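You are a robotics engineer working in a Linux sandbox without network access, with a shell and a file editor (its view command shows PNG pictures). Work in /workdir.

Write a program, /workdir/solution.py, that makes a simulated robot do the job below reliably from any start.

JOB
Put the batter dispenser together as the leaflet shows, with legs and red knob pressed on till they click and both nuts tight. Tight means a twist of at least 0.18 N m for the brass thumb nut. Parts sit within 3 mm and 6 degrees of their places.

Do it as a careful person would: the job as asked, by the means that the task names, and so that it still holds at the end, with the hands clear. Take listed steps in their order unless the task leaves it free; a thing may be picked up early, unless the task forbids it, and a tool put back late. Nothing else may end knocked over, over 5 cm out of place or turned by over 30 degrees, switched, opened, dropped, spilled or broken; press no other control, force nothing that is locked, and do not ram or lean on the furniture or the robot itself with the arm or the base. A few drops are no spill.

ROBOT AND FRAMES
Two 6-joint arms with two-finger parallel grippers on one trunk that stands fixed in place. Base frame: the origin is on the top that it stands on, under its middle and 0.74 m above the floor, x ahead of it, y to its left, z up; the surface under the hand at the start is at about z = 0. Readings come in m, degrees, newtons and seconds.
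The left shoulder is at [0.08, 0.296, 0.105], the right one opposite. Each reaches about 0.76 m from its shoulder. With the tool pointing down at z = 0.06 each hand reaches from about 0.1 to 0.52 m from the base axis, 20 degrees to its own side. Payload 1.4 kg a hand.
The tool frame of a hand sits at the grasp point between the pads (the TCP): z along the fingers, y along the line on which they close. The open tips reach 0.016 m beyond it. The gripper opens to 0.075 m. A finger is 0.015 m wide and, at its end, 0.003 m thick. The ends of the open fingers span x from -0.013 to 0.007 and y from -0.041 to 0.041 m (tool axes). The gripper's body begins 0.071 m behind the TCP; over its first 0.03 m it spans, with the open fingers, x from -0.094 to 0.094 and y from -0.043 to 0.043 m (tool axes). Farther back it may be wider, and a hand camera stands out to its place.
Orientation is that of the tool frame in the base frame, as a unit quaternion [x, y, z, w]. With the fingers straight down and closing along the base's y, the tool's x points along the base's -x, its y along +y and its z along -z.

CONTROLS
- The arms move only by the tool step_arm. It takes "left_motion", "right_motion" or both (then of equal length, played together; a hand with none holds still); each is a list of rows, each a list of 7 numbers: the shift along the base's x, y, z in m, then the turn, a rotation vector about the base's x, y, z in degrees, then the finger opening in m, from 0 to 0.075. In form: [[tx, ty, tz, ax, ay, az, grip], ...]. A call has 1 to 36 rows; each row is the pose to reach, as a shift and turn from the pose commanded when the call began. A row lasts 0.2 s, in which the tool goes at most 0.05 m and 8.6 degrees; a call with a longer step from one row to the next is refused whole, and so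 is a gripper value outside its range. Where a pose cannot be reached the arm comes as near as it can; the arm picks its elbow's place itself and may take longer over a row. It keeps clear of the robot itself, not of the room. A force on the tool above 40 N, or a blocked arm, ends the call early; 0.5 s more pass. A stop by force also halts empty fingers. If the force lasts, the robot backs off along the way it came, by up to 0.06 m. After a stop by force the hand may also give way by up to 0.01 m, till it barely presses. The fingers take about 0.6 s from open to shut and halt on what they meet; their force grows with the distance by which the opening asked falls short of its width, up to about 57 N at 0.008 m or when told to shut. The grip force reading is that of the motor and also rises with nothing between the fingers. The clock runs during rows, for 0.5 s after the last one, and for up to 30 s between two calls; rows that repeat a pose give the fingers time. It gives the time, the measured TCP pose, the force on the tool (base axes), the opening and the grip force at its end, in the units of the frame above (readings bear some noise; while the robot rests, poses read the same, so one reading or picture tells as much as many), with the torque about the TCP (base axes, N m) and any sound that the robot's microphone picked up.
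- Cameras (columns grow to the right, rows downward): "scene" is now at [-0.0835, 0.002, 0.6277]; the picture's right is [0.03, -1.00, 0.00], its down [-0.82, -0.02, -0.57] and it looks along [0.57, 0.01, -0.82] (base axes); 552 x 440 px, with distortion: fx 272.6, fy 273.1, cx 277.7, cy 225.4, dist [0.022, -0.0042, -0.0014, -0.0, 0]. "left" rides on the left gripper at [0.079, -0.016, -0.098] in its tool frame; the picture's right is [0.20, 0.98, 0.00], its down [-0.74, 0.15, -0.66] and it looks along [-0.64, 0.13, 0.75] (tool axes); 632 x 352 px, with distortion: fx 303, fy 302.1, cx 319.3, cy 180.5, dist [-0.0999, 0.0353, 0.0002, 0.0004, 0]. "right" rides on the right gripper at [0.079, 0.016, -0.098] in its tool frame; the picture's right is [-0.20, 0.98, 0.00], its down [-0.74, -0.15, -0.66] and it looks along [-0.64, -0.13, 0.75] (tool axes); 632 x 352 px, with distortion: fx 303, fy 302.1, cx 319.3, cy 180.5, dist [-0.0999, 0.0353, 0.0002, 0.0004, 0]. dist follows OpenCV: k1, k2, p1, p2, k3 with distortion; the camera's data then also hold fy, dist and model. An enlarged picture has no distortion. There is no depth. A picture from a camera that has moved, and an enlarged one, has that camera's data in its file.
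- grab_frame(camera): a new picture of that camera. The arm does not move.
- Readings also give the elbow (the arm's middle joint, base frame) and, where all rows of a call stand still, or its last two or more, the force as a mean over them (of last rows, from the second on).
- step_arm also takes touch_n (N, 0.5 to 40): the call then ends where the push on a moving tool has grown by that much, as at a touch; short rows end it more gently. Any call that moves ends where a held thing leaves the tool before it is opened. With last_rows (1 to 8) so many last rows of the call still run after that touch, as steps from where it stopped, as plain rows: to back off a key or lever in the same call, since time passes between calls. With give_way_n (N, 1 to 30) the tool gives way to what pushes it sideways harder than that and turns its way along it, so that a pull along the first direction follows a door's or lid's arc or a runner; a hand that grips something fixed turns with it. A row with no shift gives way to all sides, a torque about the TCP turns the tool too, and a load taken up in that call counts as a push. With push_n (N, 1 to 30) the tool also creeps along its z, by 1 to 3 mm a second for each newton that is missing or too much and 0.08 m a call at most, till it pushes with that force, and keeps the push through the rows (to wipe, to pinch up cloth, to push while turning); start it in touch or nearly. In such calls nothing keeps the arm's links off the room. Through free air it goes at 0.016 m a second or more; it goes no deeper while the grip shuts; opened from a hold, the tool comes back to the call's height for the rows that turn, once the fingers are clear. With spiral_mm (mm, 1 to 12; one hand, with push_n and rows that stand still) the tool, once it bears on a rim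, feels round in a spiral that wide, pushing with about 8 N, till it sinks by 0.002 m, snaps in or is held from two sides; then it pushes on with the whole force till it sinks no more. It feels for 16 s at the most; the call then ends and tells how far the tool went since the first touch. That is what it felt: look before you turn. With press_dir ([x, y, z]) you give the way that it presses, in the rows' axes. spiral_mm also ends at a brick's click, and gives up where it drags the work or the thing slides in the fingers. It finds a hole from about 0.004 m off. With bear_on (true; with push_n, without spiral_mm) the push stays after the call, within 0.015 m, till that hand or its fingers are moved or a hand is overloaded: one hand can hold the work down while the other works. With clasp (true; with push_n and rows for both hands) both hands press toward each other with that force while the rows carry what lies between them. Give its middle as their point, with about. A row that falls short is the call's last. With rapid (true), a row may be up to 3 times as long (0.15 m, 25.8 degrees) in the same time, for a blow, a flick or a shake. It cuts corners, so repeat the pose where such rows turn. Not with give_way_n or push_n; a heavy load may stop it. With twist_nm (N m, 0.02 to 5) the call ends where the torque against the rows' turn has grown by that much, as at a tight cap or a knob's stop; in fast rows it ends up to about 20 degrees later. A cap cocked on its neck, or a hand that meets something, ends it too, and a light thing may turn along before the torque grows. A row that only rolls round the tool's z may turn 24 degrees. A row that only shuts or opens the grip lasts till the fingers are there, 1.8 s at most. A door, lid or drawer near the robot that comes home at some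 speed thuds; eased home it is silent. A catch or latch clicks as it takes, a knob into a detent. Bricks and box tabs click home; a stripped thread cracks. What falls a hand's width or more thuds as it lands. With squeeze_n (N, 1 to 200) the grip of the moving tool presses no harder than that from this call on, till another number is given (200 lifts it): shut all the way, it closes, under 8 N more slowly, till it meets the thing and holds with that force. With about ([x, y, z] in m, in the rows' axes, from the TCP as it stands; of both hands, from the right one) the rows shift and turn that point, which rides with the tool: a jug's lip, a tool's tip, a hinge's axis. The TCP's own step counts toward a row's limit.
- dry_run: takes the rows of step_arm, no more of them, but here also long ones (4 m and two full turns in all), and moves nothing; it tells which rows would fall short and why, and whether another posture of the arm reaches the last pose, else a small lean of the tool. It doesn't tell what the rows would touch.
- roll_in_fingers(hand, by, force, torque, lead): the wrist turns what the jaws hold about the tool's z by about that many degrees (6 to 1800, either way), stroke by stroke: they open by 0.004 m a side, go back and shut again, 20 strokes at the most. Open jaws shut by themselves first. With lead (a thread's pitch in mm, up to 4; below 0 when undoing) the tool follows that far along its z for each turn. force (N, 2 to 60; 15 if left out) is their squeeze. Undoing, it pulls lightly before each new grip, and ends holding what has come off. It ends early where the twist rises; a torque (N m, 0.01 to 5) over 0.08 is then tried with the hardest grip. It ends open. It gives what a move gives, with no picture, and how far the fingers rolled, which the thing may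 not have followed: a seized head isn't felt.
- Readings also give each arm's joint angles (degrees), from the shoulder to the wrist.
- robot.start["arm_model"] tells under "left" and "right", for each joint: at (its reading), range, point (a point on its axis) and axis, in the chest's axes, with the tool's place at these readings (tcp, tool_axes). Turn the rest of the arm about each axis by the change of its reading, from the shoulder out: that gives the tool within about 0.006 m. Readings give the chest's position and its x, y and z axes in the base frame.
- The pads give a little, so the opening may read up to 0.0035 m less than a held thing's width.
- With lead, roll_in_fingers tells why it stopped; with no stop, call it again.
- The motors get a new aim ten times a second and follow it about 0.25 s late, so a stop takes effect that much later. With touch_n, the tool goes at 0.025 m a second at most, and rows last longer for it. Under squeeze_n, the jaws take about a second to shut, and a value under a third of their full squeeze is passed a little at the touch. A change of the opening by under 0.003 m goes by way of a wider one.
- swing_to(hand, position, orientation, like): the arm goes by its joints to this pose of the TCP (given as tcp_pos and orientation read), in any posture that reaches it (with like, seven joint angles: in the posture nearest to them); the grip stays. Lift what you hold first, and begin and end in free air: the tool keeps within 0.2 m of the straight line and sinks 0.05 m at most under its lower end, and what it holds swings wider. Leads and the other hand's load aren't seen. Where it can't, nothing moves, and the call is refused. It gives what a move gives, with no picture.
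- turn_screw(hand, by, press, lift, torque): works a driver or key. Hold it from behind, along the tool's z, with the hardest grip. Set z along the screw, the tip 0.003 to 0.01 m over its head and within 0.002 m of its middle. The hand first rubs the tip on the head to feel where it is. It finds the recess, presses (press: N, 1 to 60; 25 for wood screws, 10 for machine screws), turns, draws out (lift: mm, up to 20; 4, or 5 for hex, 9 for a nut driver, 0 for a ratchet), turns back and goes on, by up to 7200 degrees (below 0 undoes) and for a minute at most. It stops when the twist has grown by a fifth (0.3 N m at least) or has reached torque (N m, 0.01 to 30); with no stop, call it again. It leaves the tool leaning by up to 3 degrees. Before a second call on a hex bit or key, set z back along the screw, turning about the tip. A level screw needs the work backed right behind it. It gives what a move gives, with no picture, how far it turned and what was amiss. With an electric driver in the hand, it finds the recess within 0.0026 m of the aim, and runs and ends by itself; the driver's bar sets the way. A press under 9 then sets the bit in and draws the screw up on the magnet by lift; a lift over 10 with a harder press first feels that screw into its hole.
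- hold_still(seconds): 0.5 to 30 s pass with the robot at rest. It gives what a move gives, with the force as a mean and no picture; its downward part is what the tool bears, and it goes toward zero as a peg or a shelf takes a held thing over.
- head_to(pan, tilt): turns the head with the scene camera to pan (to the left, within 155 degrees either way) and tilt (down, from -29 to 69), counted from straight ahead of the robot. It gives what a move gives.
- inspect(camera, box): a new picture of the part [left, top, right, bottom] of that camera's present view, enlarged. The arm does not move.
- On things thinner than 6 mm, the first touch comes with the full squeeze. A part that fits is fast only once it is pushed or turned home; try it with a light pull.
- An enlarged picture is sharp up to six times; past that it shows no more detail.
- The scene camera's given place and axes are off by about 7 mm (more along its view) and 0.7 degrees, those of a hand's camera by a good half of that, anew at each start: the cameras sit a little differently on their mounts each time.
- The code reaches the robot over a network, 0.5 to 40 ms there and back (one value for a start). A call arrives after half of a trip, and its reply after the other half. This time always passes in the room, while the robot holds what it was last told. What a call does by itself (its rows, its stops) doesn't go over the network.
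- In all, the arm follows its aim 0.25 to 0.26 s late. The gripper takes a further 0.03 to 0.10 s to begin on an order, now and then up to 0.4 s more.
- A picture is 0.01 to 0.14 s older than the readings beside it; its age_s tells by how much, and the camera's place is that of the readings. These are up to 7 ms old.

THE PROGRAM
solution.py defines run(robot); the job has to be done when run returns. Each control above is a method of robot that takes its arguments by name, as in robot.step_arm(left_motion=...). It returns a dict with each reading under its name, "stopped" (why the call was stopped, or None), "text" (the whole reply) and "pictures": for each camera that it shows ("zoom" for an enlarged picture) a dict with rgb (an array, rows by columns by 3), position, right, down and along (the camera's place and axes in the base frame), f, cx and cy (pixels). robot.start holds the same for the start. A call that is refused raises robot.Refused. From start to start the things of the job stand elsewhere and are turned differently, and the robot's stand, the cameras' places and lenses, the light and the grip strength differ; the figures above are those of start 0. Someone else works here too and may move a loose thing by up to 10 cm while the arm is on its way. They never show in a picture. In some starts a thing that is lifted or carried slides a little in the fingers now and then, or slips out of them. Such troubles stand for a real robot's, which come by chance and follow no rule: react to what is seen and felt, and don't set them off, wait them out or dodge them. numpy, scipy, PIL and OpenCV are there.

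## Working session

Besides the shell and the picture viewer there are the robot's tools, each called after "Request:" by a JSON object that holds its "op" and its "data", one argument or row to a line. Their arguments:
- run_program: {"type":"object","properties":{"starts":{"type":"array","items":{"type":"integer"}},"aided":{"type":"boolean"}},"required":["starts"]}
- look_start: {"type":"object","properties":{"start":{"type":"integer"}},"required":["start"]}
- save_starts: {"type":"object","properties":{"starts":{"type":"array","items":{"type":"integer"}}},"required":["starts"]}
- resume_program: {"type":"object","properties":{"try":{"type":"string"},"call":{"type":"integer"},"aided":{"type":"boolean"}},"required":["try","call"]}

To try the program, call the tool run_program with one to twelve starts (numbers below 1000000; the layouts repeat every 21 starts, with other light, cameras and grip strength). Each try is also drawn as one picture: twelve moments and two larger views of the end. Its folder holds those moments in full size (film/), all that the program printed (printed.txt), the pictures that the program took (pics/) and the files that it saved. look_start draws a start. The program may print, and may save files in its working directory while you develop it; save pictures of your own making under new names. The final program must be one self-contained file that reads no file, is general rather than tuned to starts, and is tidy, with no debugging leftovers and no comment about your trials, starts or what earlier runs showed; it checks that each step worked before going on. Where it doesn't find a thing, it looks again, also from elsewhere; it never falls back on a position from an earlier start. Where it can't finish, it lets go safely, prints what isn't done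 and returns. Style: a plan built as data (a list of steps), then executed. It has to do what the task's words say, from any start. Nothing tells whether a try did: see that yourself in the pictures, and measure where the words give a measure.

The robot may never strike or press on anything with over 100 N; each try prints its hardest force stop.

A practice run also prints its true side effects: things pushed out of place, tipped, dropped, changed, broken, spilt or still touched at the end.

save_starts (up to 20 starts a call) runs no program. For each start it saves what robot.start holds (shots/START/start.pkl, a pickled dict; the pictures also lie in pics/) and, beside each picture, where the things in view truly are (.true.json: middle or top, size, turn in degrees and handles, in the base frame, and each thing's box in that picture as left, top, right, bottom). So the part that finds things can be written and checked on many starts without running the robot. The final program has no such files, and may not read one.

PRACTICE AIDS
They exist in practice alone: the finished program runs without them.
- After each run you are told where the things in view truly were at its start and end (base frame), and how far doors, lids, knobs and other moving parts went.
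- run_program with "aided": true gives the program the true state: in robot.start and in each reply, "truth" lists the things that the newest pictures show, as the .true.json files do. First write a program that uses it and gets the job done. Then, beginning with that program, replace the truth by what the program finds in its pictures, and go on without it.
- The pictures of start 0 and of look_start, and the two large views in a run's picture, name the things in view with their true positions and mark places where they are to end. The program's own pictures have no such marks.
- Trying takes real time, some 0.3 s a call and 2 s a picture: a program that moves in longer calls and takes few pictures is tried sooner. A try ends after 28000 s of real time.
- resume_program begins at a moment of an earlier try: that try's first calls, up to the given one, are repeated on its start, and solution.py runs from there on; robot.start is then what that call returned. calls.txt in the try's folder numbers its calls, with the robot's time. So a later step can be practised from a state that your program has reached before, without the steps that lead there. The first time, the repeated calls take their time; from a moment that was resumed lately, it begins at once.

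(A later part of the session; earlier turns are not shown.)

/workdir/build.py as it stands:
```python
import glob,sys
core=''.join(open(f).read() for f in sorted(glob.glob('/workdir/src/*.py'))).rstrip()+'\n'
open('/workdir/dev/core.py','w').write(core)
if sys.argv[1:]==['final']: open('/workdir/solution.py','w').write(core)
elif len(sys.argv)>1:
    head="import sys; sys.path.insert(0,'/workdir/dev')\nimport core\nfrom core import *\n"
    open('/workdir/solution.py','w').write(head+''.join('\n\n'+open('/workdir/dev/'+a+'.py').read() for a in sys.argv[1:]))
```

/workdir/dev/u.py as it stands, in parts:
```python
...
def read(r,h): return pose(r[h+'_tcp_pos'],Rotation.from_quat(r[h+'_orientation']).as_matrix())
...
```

```bash
cd /workdir && cat src/70_survey.py src/75_calibrate.py src/78_measure.py; cat dev/feas.py; cat dev/u.py
```

```text
# ---------------------------------------------------------------- finding things

# Colours as bounds on brightness, red over green and green over blue (logarithms, less the table's).
COLOURS = {
    "red": ((-9, 0.4, -9), (9, 9, 9)),
    "brass": ((-9, -0.05, 0.3), (9, 0.35, 9)),
    "teal": ((-9, -9, -9), (9, -0.4, 9)),
    "grey": ((-0.65, -0.3, -0.5), (9, -0.075, -0.1)),
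    "dark": ((-9, -0.3, -9), (-0.6, 0.2, 0.25)),
}
# How a thing shows from above: a band of colour round a short line, at some height (millimetres).
Mark = namedtuple("Mark", "colour height line inner outer turns width")
MARKS = {
    "base": Mark("grey", 10, 0, 0, 85, ROUND, 250),
    "block": Mark("red", 27, 0, 0, 9, ROUND, 360),
    "rest": Mark("teal", 25, 0, 0, 40, (0,), 260),
    "ring": Mark("dark", 8, 0, 52, 63, ROUND, 200),
    "cup": Mark("grey", 20, 0, 0, 28, (0,), 100),
    "bar": Mark("dark", 7, 62, 0, 10, (-7, 0, 7), 190),
    "nut": Mark("brass", 9, 0, 0, 12, (0,), 70),
    "knob": Mark("red", 14, 0, 0, 14, (0,), 70),
}
CELL = 2.5 * MM
GRID = np.stack(np.meshgrid(np.arange(-0.04, 0.72, CELL), np.arange(-0.8, 0.8, CELL), indexing="ij"), axis=2)
LEGS_IN_BLOCK = [pose([x * MM, 0, 10 * MM]) for x in BLOCK_HOLES[:3]]
PLUNGER_IN_BLOCK = pose([BLOCK_HOLES[3] * MM, 0, 4 * MM])
COUNT = {"leg": 3, "nut": 2}
ON_TABLE = doubt((15, 15, 5), (0.5, 0.5, 8))
SEARCH_POINTS = [(0.15, 0.5), (0.4, 0.6), (0.55, 0.35), (0.3, 0.3), (0.55, 0.08), (0.3, 0.05), (0.15, 0.12)]
SEEN = 0.36


def from_above(view, height):
    """The view's colours on the level grid at a height; NaN where the view doesn't reach."""
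    c = apply(inv(view.T), np.dstack([GRID, np.full(GRID.shape[:2], height)]))
    uv = np.where(c[..., 2:] > 0.02, view.pixel(c), -9).astype(np.float32)
    r, g, b = cv2.split(np.log(view.rgb.astype(np.float32) + 8))
    return cv2.remap(np.dstack([(r + g + b) / 3, r - g, g - b]), uv[..., 0], uv[..., 1], cv2.INTER_LINEAR,
                     borderValue=(np.nan,) * 3)


def likeness(view, mark):
    """How much each cell of the grid looks like the middle of a mark, and at which turn."""
    colours = from_above(view, mark.height * MM)
    middle = (abs(GRID[..., 0] - 0.3) < 0.25) & (abs(GRID[..., 1]) < 0.35) & ~np.isnan(colours[..., 0])
    colours -= np.median(colours[middle], axis=0)
    low, high = COLOURS[mark.colour]
    mask = ((colours > low) & (colours < high)).all(2).astype(np.float32)
    ticks = np.arange(-50, 51) * CELL / MM
    turns, maps = range(0, 180, 10) if mark.line else (0,), []
    for turn in turns:
        x, y = np.moveaxis(np.stack(np.meshgrid(ticks, ticks, indexing="ij"), axis=2) @ rz(turn)[:2, :2], 2, 0)
        d = np.hypot((abs(x) - mark.line).clip(0), y)
        out = np.maximum(d - mark.outer, mark.inner - d)
        band, flank = out <= 0, (out > 5 + mark.outer / 6) & (out < 18 + mark.outer / 6)
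        maps.append(cv2.filter2D(mask, -1, band / band.sum() - flank / flank.sum()))
    return np.max(maps, axis=0), np.array(turns)[np.argmax(maps, axis=0)]


def hidden(point, eye, blockers):
    return any(s.hides(np.array([point]), eye)[0] for s in blockers)


def find_turned(view, solids, guesses, cover, reach, blockers):
    """Finds something that may be turned any way: first its place, then, from there, its turn again."""
    sight = view.locate(solids, guesses, cover, reach, blockers, tries=5)
    if len(guesses) == len(ROUND) and 0.25 < sight.score < 0.58:
        again = view.locate(solids, turned(view.floor(sight.T), ROUND), cover, 0.004, blockers, tries=6)
        sight = max(sight, again, key=lambda s: s.score)
    return sight


class Survey:
    """Keeps the table's list of things up to date."""

    def __init__(self, table):
        self.table, self.head = table, table.rig.head

    def missing(self, kinds):
        return [kind for kind in kinds if sum(t.sure for t in self.table.all(kind)) < COUNT.get(kind, 1)]

    def glance(self):
        self.sweep(self.head, self.head.turn(0))

    def update(self, wanted):
        """Looks over the table, and with the hands' cameras too while some of the wanted things are missing."""
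        table = self.table
        for arm in table.rig.arms:
            table.park(arm)
        for pan in (0, 35, -35):
            self.sweep(self.head, self.head.turn(pan))
            if not self.missing([*MARKS, *wanted]):
                return
        for arm in table.rig.arms:
            for x, y in SEARCH_POINTS:
                point = np.array([x, y * arm.side, 0.02])
                if arm.records and self.missing(wanted):
                    found = (q for q in viewpoints(arm, point, (0, 30, -30), distances=(0.45, 0.36))
                             if has_view(table, arm, q, point))
                    table.go(arm, next(found, arm.q()))
                    self.sweep(arm, arm.look(point, 9))
            table.park(arm)

    def sweep(self, camera, view):
        """Notes which things have left their places in this view, and looks for those that are missing."""
        table = self.table
        for kind, mark in MARKS.items():
            standing = [t for t in table.all(kind, False) if t.sure and all(t is not a.held for a in table.rig.arms)]
            if not standing and not self.missing([kind]):
                continue
            like, turns = likeness(view, mark)
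            for thing in standing if camera is self.head else ():
                self.confirm(view, thing, like)
            blockers = table.blockers(camera)
            peaks = np.argwhere((like >= cv2.dilate(like, np.ones((13, 13), np.uint8))) & (like > 0.22))
            spots = [(np.r_[GRID[i, j], mark.height * MM], turns[i, j])
                     for i, j in sorted(peaks, key=lambda p: -like[p[0], p[1]])[:40]]
            for point, turn in [s for s in spots if not hidden(s[0], view.T[:3, 3], blockers)][:6]:
                if self.missing([kind]) and all(norm(t.T[:2, 3] - point[:2]) > 0.02 for t in table.all(kind) if t.sure):
                    self.examine(camera, kind, point, turn)

    def confirm(self, view, thing, like):
        """Notes that a loose thing has gone if its mark is plainly missing from its place."""
        table = self.table
        group = table.group(thing)
        if thing.T[2, 3] > 0.005 or thing.kind == "block" and not any(t.kind == "plunger" for t in group):
            return
        point = (thing.T @ PLUNGER_IN_BLOCK if thing.kind == "block" else thing.T)[:3, 3] + 0.02 * UP
        uv = view.pixel(apply(inv(view.T), point))
        blockers = table.blockers(self.head, group)
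        sides = [point + MARKS[thing.kind].outer * MM * rz(a)[0] for a in (0, 90, 180, 270)]
        if (uv < 10).any() or (uv > view.size - 10).any() or any(hidden(p, view.T[:3, 3], blockers) for p in sides):
            return
        near = norm(GRID - point[:2], axis=2) < (0.06 if thing.kind == "rest" else 0.012)
        if near.any() and like[near].max() < 0.2:
            table.miss(thing)

    def examine(self, camera, kind, point, turn):
        """Takes a close look at a spot and lists the thing if it is there."""
        table, mark = self.table, MARKS[kind]
        view = camera.look(point, mark.width * MM)
        gone = sorted((t for t in table.all(kind) if not t.sure), key=lambda t: norm(t.T[:3, 3] - point))
        group = table.group(gone[0]) if gone else [Thing(kind, pose(), kind == "base")]
        thing, origin = group[0], pose([-BLOCK_HOLES[3] * MM * (kind == "block"), 0, 0])
        solids = [s.moved(inv(thing.T)) for t in group if t.kind != "funnel" or t.fitted for s in t.solids()]
        if kind == "block" and not gone:
            solids += moved(SHAPES["plunger"], PLUNGER_IN_BLOCK)
        elif kind == "rest" and not table.all("funnel", True):
            solids += SHAPES["funnel"][:1]
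        guesses = turned(pose(point * [1, 1, 0], rz(turn)), mark.turns)
        reach = 0.012 + mark.outer * MM * (1 if kind == "rest" else 0.15)
        sight = find_turned(view, moved(solids, origin), guesses, ON_TABLE, reach, table.blockers(camera))
        if sight.score < SEEN:
            return
        move = view.floor(sight.T) @ origin @ inv(thing.T)
        for t in group:
            t.T, t.sure = move @ t.T, True
        if not gone:
            table.things.append(thing)
        if kind == "base" and not gone:
            self.level_head(view, sight, thing.T)
        elif kind == "block" and not gone:
            table.things += [Thing("plunger", thing.T @ PLUNGER_IN_BLOCK)]
            table.things += [Thing("leg", thing.T @ T) for T in LEGS_IN_BLOCK]
            self.find_leaflet()
        elif kind == "rest" and (len(group) > 1 or not table.all("funnel")):
            self.find_funnel(camera, thing)

    def level_head(self, view, sight, T):
        """Corrects the scene camera's pose so that the base stands level on the table."""
        cover = carried(doubt((5, 5, 7), 0.5), inv(sight.T) @ view.T)
        free = doubt((100, 100, 0.3), (0.05, 0.05, 10))
        gain = cover @ np.linalg.inv(cover + free + np.linalg.inv(sight.info) * 4)
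        step = sight.T @ twist(gain @ untwist(inv(sight.T) @ T)) @ inv(sight.T)
        self.head.error = inv(self.head.given) @ step @ view.T
        self.table.all("base")[0].T = pose((step @ sight.T)[:3, 3] * [1, 1, 0], T[:3, :3])

    def find_funnel(self, camera, rest):
        """Finds which way the funnel is turned on its rest."""
        table = self.table
        table.things = [t for t in table.things if t.kind != "funnel"]
        view = camera.look(rest.T[:3, 3] + 0.09 * UP, 0.3)
        cover = doubt(5, (1, 1, 8))
        sight = find_turned(view, SHAPES["funnel"], turned(rest.T, ROUND), cover, 0.006, table.blockers(camera))
        rest.sure = sight.score > SEEN
        if rest.sure:
            table.things.append(Thing("funnel", pose(rest.T[:3, 3], rz(heading(sight.T[:3, 0])))))

    def find_leaflet(self):
        """The leaflet stands somewhere behind the block, facing the robot."""
        table = self.table
        behind = table.all("block")[0].T[:3, 3] + [0.18, 0.07, 0]
        view = self.head.look(behind + 0.1 * UP, 0.8)
        guesses = [pose(behind + [0, y, 0], rz(-90 + turn)) for y in (-0.1, 0, 0.1) for turn in (-5, 0, 5)]
        sight = view.locate(SHAPES["leaflet"], guesses, doubt((60, 60, 5), (0.5, 0.5, 5)), 0.07, tries=6)
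        if sight.score > SEEN:
            table.things = [t for t in table.things if t.kind != "leaflet"] + [Thing("leaflet", view.floor(sight.T))]


# ---------------------------------------------------------------- getting ready

def rise(arm, top=0.235):
    """Lifts the hand straight up from where it stands, leaning it outward as far as the wrist needs."""
    T, qs, tilt = arm.tool(), [], 0
    out = rz(heading(T[:3, 3] - shoulder(arm.side)))
    for z in np.arange(T[2, 3], top, 0.008):
        for tilt in np.arange(tilt, 60, 0.5):
            q = arm.solve(pose([T[0, 3], T[1, 3], z], out @ ry(-tilt) @ out.T @ T[:3, :3]))
            if slack(q) > min(4, slack(arm.q()) - 0.1):
                qs.append(q)
                break
    if qs:
        arm.follow(qs, 0.5)


def viewpoints(arm, point, swings, rolls=(0,), distances=(0.23, 0.28, 0.34, 0.42)):
    """Joint readings from which the hand camera looks past the fingertips at a point."""
    out, ray = heading(point - shoulder(arm.side)), unit([-0.45, 0.1 * arm.side, 0.89])
    for roll, swing, tilt, distance in product(rolls, swings, (8, 20, 32, 44), distances):
        R = tool_pose(point, out + swing, tilt)[:3, :3] @ Rotation.from_rotvec(roll * ray, degrees=True).as_matrix()
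        q = arm.solve(pose(point - R @ (arm.mount[:3, 3] + distance * ray), R))
        if slack(q) > 8:
            yield q


def has_view(table, arm, q, point, others=(None,)):
    """Whether an arm is in the clear at q and sees a point, wherever the other arm is."""
    other = table.rig.other(arm)
    blockers, eye = table.solids([other.held]) + FEET + other.blockers(arm), (arm.frames(q)[3] @ arm.mount)[:3, 3]
    return arm.trust(q) > 0.5 and not hidden(point + 0.02 * unit(eye - point), eye, blockers) \
        and all(table.clearance(arm, [q], OPEN, other=other)[0][0] > 0.05 for other in others)


def unlike(found, count):
    """Some of the joint readings, as unlike each other as can be."""
    chosen = found[:1]
    while len(chosen) < min(count, len(found)):
        chosen.append(max(found, key=lambda q: norm(q - np.array(chosen), axis=1).min()))
    return chosen[:1] + sorted(chosen[1:], key=lambda q: q[4])


def find_fingers(arm):
    """Finds how the camera sits on the hand from where it sees the fingers."""
    given, sights = inv(arm.given_mount), []
    cover = doubt(2.5, 0.25, arm.given_mount[:3, 3])
    for opening in (0.03, OPEN):
        arm.jaws(opening)
        view = arm.look(apply(arm.tool(), [0, 0, -0.006]), 0.06)
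        view.T = pose()
        guesses = [s.T for s in sights] + [given]
        sights.append(view.locate(fingers(arm.value("gripper_width")), guesses, cover, 0.012, tries=5))
    found = min(s.score for s in sights) > 0.4
    if found:
        arm.mount = inv(fuse(given, cover, sights))
    return found


def calibrate(table, arm):
    """Learns an arm's error from views of the base."""
    base = table.all("base")[0]
    middle, mounted = apply(base.T, [0, 0.01, 0.01]), False
    arm.records, arm.error, over = [], np.zeros(9), middle + 0.02 * UP
    found = [q for q in viewpoints(arm, over, (0, 20, -20, 40, -40), distances=(0.23, 0.28, 0.34))
             if has_view(table, arm, q, over)]
    for q in unlike(found, 7):
        table.go(arm, q)
        mounted = mounted or find_fingers(arm)
        view = arm.look(middle, 0.3 if len(arm.records) < 2 else 0.22)
        wide = 1 / (1 + len(arm.records))
        cover = carried(doubt(3 + 20 * wide, 0.5 + 4 * wide), inv(base.T) @ view.T)
        rolls = (0, -4, 4) if wide > 0.4 else (0,)
        guesses = [view.T @ pose(R=rz(roll)) @ inv(view.T) @ base.T for roll in rolls]
        sight = view.locate(SHAPES["base"], guesses, cover, 0.01 + 0.06 * wide, table.blockers(arm, [base]), 5)
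        if sight.score > 0.45:
            arm.learn(sight, base.T)
    table.park(arm)
    view = table.rig.head.look(middle, 0.25)
    sight = view.locate(SHAPES["base"], [base.T], ON_TABLE, 0.012, table.blockers(table.rig.head, [base]))
    if sight.score < SEEN or norm(between(base.T, view.floor(sight.T)) / [7 * MM, 7 * MM, 1, 1, 1, 3]) > 1:
        arm.records = []
        raise table.miss(base)
    if not mounted or len(arm.records) < 3:
        arm.records = []
        raise Setback(f"the {arm.name} hand's camera doesn't find its fingers and the base")


# ---------------------------------------------------------------- measuring at close range

FAINT = 0.3
Look = namedtuple("Look", "camera view blur")


def post_watcher(table, arm, point, poses):
    """Sends the other arm to where its camera sees a point from the side while this one works there."""
    watcher, others = table.rig.other(arm), [arm.solve(T) for T in poses]
    across = np.cross(unit(point - arm.pose()[:3, 3]), UP)

    def worth(q):
        ray = point - (watcher.frames(q)[3] @ watcher.mount)[:3, 3]
        return abs(unit(ray) @ unit(across)) - norm(ray) - abs(unit(ray)[2] + 0.5)

    found = sorted(viewpoints(watcher, point, range(-90, 91, 15), (0, 35, -35, 70, -70)), key=worth, reverse=True)
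    for q in found[:60]:
        if has_view(table, watcher, q, point, others):
            table.go(watcher, q)
            return [watcher]
    return []


def anchored(table, cameras, anchors, point, width):
    """Views whose poses are corrected by where they show the anchors, with the doubt left in each."""
    solids, looks = [s for t in anchors for s in t.solids()], []
    play = 0.7 if anchors[0].fitted else 10
    for camera in cameras:
        view, fixed = camera.look(point, width), camera is table.rig.head
        cover = doubt(2, 0.25, view.T[:3, 3]) if fixed else doubt(3, 0.7, view.T[:3, 3])
        cover = cover + doubt((play, play, 0.7), (0.3, 0.3, 1), anchors[0].T[:3, 3])
        sight = view.locate(solids, [pose()], cover, 0.014 + 2 * play * MM, table.blockers(camera, anchors))
        if sight.score > SEEN:
            view.T = inv(sight.T) @ view.T
            if not fixed:
                camera.local = inv(sight.T) @ camera.local
            blur = np.linalg.inv(np.linalg.inv(cover) + sight.info) + doubt(0.4 if fixed else 0.25, 0.15, point)
            looks.append(Look(camera, view, blur))
    if not looks:
        raise table.miss(anchors[0])
    return looks


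def triangulate(table, thing, looks, cover, holder=None):
    """Finds a thing in several views. The holder's own view tells how it sits in the fingers, the
    others also where the hand is. Returns both corrections, and the best score among the views."""
    T, x, best = thing.T, np.zeros(12), 0
    stray = next((look.blur for look in looks if look.camera is holder), doubt(3, 0.7, T[:3, 3]))
    cover = block_diag(carried(stray, inv(T)) * bool(holder), cover)
    for camera, view, blur in looks:
        H = np.c_[np.eye(6) * (camera is not holder), np.eye(6)]
        guess = T @ twist(H @ x)
        spread = H @ cover @ H.T + (doubt(0.25, 0.2) if camera is holder else carried(blur, inv(T)))
        guesses = turned(guess, (0, -3, 3) if thing.kind in ("ring", "funnel") else (0,))
        sight = view.locate(SHAPES[thing.kind], guesses, 2 * spread + doubt(0.5, 0.3), 0.015,
                            table.blockers(camera, [thing]))
        if merit_of(sight, guess, 2 * spread + doubt(0.5, 0.3)) > FAINT:
            gain = cover @ H.T @ blurred(sight.info, spread)
            x, cover = x + gain @ untwist(inv(guess) @ sight.T), cover - gain @ H @ cover
            best = max(best, sight.score)
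    return twist(x[:6]), twist(x[6:]), best


def measure(table, arm, looks):
    """Finds where the held part is against the anchors."""
    part = arm.held
    part.T = T = arm.tool() @ arm.grip
    play = carried(doubt((2.5, 0.8, 2.5), (0.7, 3.5, 0.7)), inv(arm.grip)) + doubt(0, (0, 0, 1.5))
    stray, slid, score = triangulate(table, part, looks, play, arm)
    arm.local, arm.grip = T @ stray @ inv(T) @ arm.local, arm.grip @ slid
    part.T = arm.tool() @ arm.grip
    return score > 0


def find_standing(table, thing, looks):
    """Where a thing that stands free is against the anchors, or None if it is not seen."""
    _, off, score = triangulate(table, thing, looks, doubt(1.5, 1.5))
    return thing.T @ off if score else None


from u import *
GO=[('cup',(0,0,9.4),0,.025)]+[('leg',(*s,12),0,.025) for s in SOCKETS]+[('ring',(0,0,129.4),0,.025),('funnel',(0,0,66),0,.085),('plunger',(0,0,68),0,.125),('bar',(0,0,181),90,.045),('nut',(0,61,191),0,.025),('nut',(0,-61,191),0,.025),('knob',(0,0,205),0,.025)]
for n in [int(a) for a in sys.argv[1:]] or LAYOUTS:
    rig,tb=faketable(n); B=tb.all('base')[0].T; out=[]; t0=time.time()
    G=list(GO); G[1:4]=sorted(G[1:4],key=lambda g:-norm(apply(B,np.array(g[1])*MM)-shoulder(1)))
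    for k,p,yaw,drop in G:
        goal=B@pose(np.array(p)*MM,rz(yaw)); c=tb.all(k,False)
        if not c: out.append(k+' none'); continue
        th=min(c,key=lambda t:norm(t.T[:3,3]-goal[:3,3]))
        h=best_hold(tb,th,[Site(th.T,HANDLING[k].lift),Site(goal,drop)],rig.arms)
        if h.arm and h.merit>.4: out.append(f"{k[:2]}:{h.arm.name[0]}{tilt_of(h.grasp):.0f}"+(f"({h.merit:.1f})" if h.merit<.7 else ''))
        else:
            a=[best_hold(tb,th,[s],[arm]).merit for s in (Site(th.T,HANDLING[k].lift),Site(goal,drop)) for arm in rig.arms]
            out.append(f"{k.upper()}[{h.merit:.1f} pick {a[0]:.1f},{a[1]:.1f} put {a[2]:.1f},{a[3]:.1f}]")
        th.T=goal; th.fitted=True
    print(n,' '.join(out),f'{time.time()-t0:.0f}s',flush=True)
import sys,pickle,json,glob,time
sys.path.insert(0,'/workdir/dev')
from core import *
np.set_printoptions(precision=2,suppress=True,linewidth=170)
def draw(view,items,blockers=(),sc=1,gamma=.75,label=''):
    im=cv2.resize((255*(view.rgb[...,::-1]/255)**gamma).astype(np.uint8),None,fx=sc,fy=sc,interpolation=cv2.INTER_CUBIC)
    for model,T in items:
        e=view.outline(model,T,blockers)
        if not len(e.point): continue
        uv,n,_=view.project(e,T); d,q=view.match(uv,n,e.dark,2)
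        for p,a,b in zip((uv+.5)*sc-.5,d,q):
            x,y=int(round(p[0])),int(round(p[1])); im[y:y+2,x:x+2]=(0,255,0) if b>.3 and abs(a)<1.2 else (0,0,255)
    cv2.putText(im,label,(3,16),0,.55,(0,255,255),1)
    return im
def mont(ims,cols,out='/workdir/v/a.png',sc=1):
    ims=[cv2.resize(i,None,fx=sc,fy=sc,interpolation=cv2.INTER_AREA) for i in ims]
    h=max(i.shape[0] for i in ims); w=max(i.shape[1] for i in ims); M=np.zeros((-(-len(ims)//cols)*h,cols*w,3),np.uint8)
    for k,i in enumerate(ims): M[k//cols*h:k//cols*h+i.shape[0],k%cols*w:k%cols*w+i.shape[1]]=i
    cv2.imwrite(out,M)
def read(r,h): return pose(r[h+'_tcp_pos'],Rotation.from_quat(r[h+'_orientation']).as_matrix())
KIND={'dispenser base':'base','drip cup':'cup','carrier ring':'ring','batter funnel':'funnel','valve plunger':'plunger','guide bar':'bar','dispenser leg':'leg','brass thumb nut':'nut','red plunger knob':'knob','drying block':'block','funnel rest':'rest','dispenser leaflet':'leaflet'}
OFF={'base':(0,10,12),'cup':(0,0,18),'ring':(1,8,14),'funnel':(44,0,70),'plunger':(0,0,74),'bar':(0,0,5),'leg':(0,0,65),'nut':(0,0,6.5),'knob':(0,0,12.5),'block':(0,0,11),'rest':(0,0,37.5),'leaflet':(0,0,133)}
def truepose(t):
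    k=KIND[t['name']]; return k,pose(t['centre'],rz(t['yaw']))@pose(-np.array(OFF[k])*MM)
def surveylog(s):
    L=pickle.load(open(glob.glob(f'/workdir/runs/01[12]_start{s}/log.pkl')[0],'rb'))
    tr={}
    al=[t for l in L for t in l['truth'] or []]+[t for c in ('scene','left','right') for t in json.load(open(f'/workdir/shots/{s}/pics/000_{c}.true.json'))['things']]
    tr=[]
    for t in al:
        if not any(o['name']==t['name'] and norm(np.subtract(o['centre'],t['centre']))<.02 for o in tr): tr.append(t)
    return L,[truepose(t) for t in tr]
LAYOUTS=[s for s in range(20) if s!=13]
class Fake:
    def __init__(s,n): s.start=pickle.load(open(f'/workdir/shots/{n}/start.pkl','rb'))
def faketable(n):
    rig=Rig(Fake(n)); tb=Table(rig); L,tr=surveylog(n)
    tb.things=[Thing(k,T) for k,T in tr]
    for a in rig.arms: a.read=a.aim=chain(a.side,parked(a))[3]
    tb.all('base')[0].fitted=True
    return rig,tb
```

```bash
cd /workdir && python3 build.py hook full && python3 -m py_compile dev/core.py solution.py && cat > tools/names.py <<'EOF'
# crude undefined-name check
import ast,sys,builtins,symtable
src=open('/workdir/dev/core.py').read()
top=symtable.symtable(src,'core','exec')
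g={s.get_name() for s in top.get_symbols() if s.is_assigned() or s.is_imported() or s.is_namespace()}|set(dir(builtins))
used=set()
def walk(t):
    for s in t.get_symbols():
        if s.is_global() and s.is_referenced():
            used.add(s.get_name())
            if s.get_name() not in g: print('UNDEFINED',s.get_name(),'in',t.get_name())
        if t.get_type()=='function' and s.is_local() and s.is_assigned() and not s.is_referenced() and s.get_name()!='_' and not any(s.get_name() in c.get_frees() for c in t.get_children() if c.get_type()=='function'): print('unused local',s.get_name(),'in',t.get_name())
    for c in t.get_children(): walk(c)
walk(top)
used|={s.get_name() for s in top.get_symbols() if s.is_referenced()}
print('unused globals',sorted(g-used-set(dir(builtins))))
tree=ast.parse(src)
attrs={n.attr for n in ast.walk(tree) if isinstance(n,ast.Attribute)}
print('unused methods',[f.name for c in tree.body if isinstance(c,ast.ClassDef) for f in c.body if isinstance(f,ast.FunctionDef) and f.name not in attrs and not f.name.startswith('__')])
print('long lines',[i+1 for i,l in enumerate(src.splitlines()) if len(l)>120], 'lines',len(src.splitlines()))
EOF
python3 tools/names.py; cd dev && time python3 feas.py
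```

```text
unused local step in outline
unused local shift in frames
unused local marks in follow
unused local T in escape
unused local shares in escape
unused local up in escape
unused local back in escape
unused local turns in sweep
unused local blockers in sweep
unused local radius in enter
unused local under in goals
unused local yaws in spots
unused local base in foreseeing
unused globals ['THREAD', '_', 'about', 'run']
unused methods []
long lines [420] lines 2025
0 cu:l12 le:l54 le:l45 le:l45 ri:l20 fu:r34 pl:l45 BAR[0.0 pick 0.0,1.2 put 1.1,0.0] nu:r28 nu:l34 kn:r34 11s
1 cu:l12 le:l60 le:l45 le:l45 ri:l28 fu:r49 pl:l49 ba:l40(0.6) nu:l40 nu:l28 KNOB[0.2 pick 0.1,1.0 put 1.1,1.1] 10s
2 cu:l0 le:l54 le:l45 le:l45 ri:l20 FUNNEL[0.0 pick 1.1,1.1 put 1.1,0.8] pl:l45 ba:l28 nu:l34 nu:l28 kn:l34 11s
3 cu:r34 le:r60 le:r45 le:l45 ri:r20 fu:r40 pl:r45 BAR[0.0 pick 0.0,0.0 put 1.0,0.0] nu:r28 nut none kn:r34 9s
4 cu:l12 le:l54 le:l45 le:l45 ri:l20 FUNNEL[0.0 pick 1.0,1.1 put 1.1,1.1] pl:l45 ba:l34 nu:r40 nu:r45 kn:l34 9s
5 cu:l12 le:l60 le:l45 le:l-24 ri:l20 fu:l60 pl:l45 ba:r34 nu:r28 nu:r34 kn:l40 10s
6 cu:l12 le:l60 le:l45 le:l45 ri:l20 fu:r49 pl:l45 BAR[0.2 pick 0.5,1.0 put 1.1,0.9] nu:l34 nu:l28 kn:l34 9s
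7 cu:l20 le:l60 le:l45 le:l45 ri:l28 fu:l49 pl:l60 ba:l40(0.6) nu:l49(0.6) nu:l34 kn:l40 9s
8 cu:l12 le:l60 le:l45 le:l45 ri:l20 fu:l45 pl:l45 ba:l28 nu:l28 nu:l34 kn:r45 8s
9 cu:l12 le:l60 le:l45 le:l45 ri:l20 FUNNEL[0.0 pick 0.0,1.1 put 1.1,1.1] pl:l45 ba:r45(0.5) nu:l28 nu:r28 kn:l40 9s
10 cu:l12 le:l60 le:l45 le:l45 ri:l28 fu:r40 pl:l49 BAR[0.3 pick 0.2,1.2 put 1.1,1.0] nu:l49(0.6) nu:r34 kn:l40 8s
11 cu:l12 le:l60 le:l45 le:l45 ri:r20 fu:r40 pl:l49 ba:r45 nu:l28 nu:r28 kn:r34 6s
12 cu:l12 le:l60 le:l45 le:l45 ri:l20 fu:r34 pl:l45 ba:r34 nu:l28 nu:r28 kn:l40 6s
14 cu:l0 le:l54 le:l45 le:l45 ri:l20 fu:r40 pl:l45 ba:r34 nu:l34 nu:l28 kn:l34 8s
15 cu:l20 le:l54 le:l45 le:l45 ri:r20 FUNNEL[0.0 pick 0.0,1.1 put 1.0,1.1] pl:r45 ba:r28 nu:r28 nu:r34 kn:r34 5s
16 cu:l12 le:l54 le:l45 le:l45 ri:l20 fu:r34 pl:l45 ba:r34 nu:l34 nu:r28 kn:r34 6s
17 cu:l28 le:l60 le:l45 le:l45 ri:r34 FUNNEL[0.0 pick 0.0,1.1 put 1.1,1.1] pl:r45 ba:r34 nu:r34 nu:r28 kn:r34 10s
18 cu:l12 le:l60 le:l45 le:l45 ri:l20 fu:l49 pl:l45 ba:l34 nu:l45 nu:l28 kn:l34 9s
19 cu:l12 le:l60 le:l45 le:l45 ri:l20 FUNNEL[0.0 pick 1.0,1.1 put 1.1,1.0] pl:l45 BAR[0.1 pick 0.0,1.0 put 0.0,1.0] nu:l28 nu:l28 kn:l34 9s
real	2m43.401s
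user	3m14.012s
sys	0m3.135s
```

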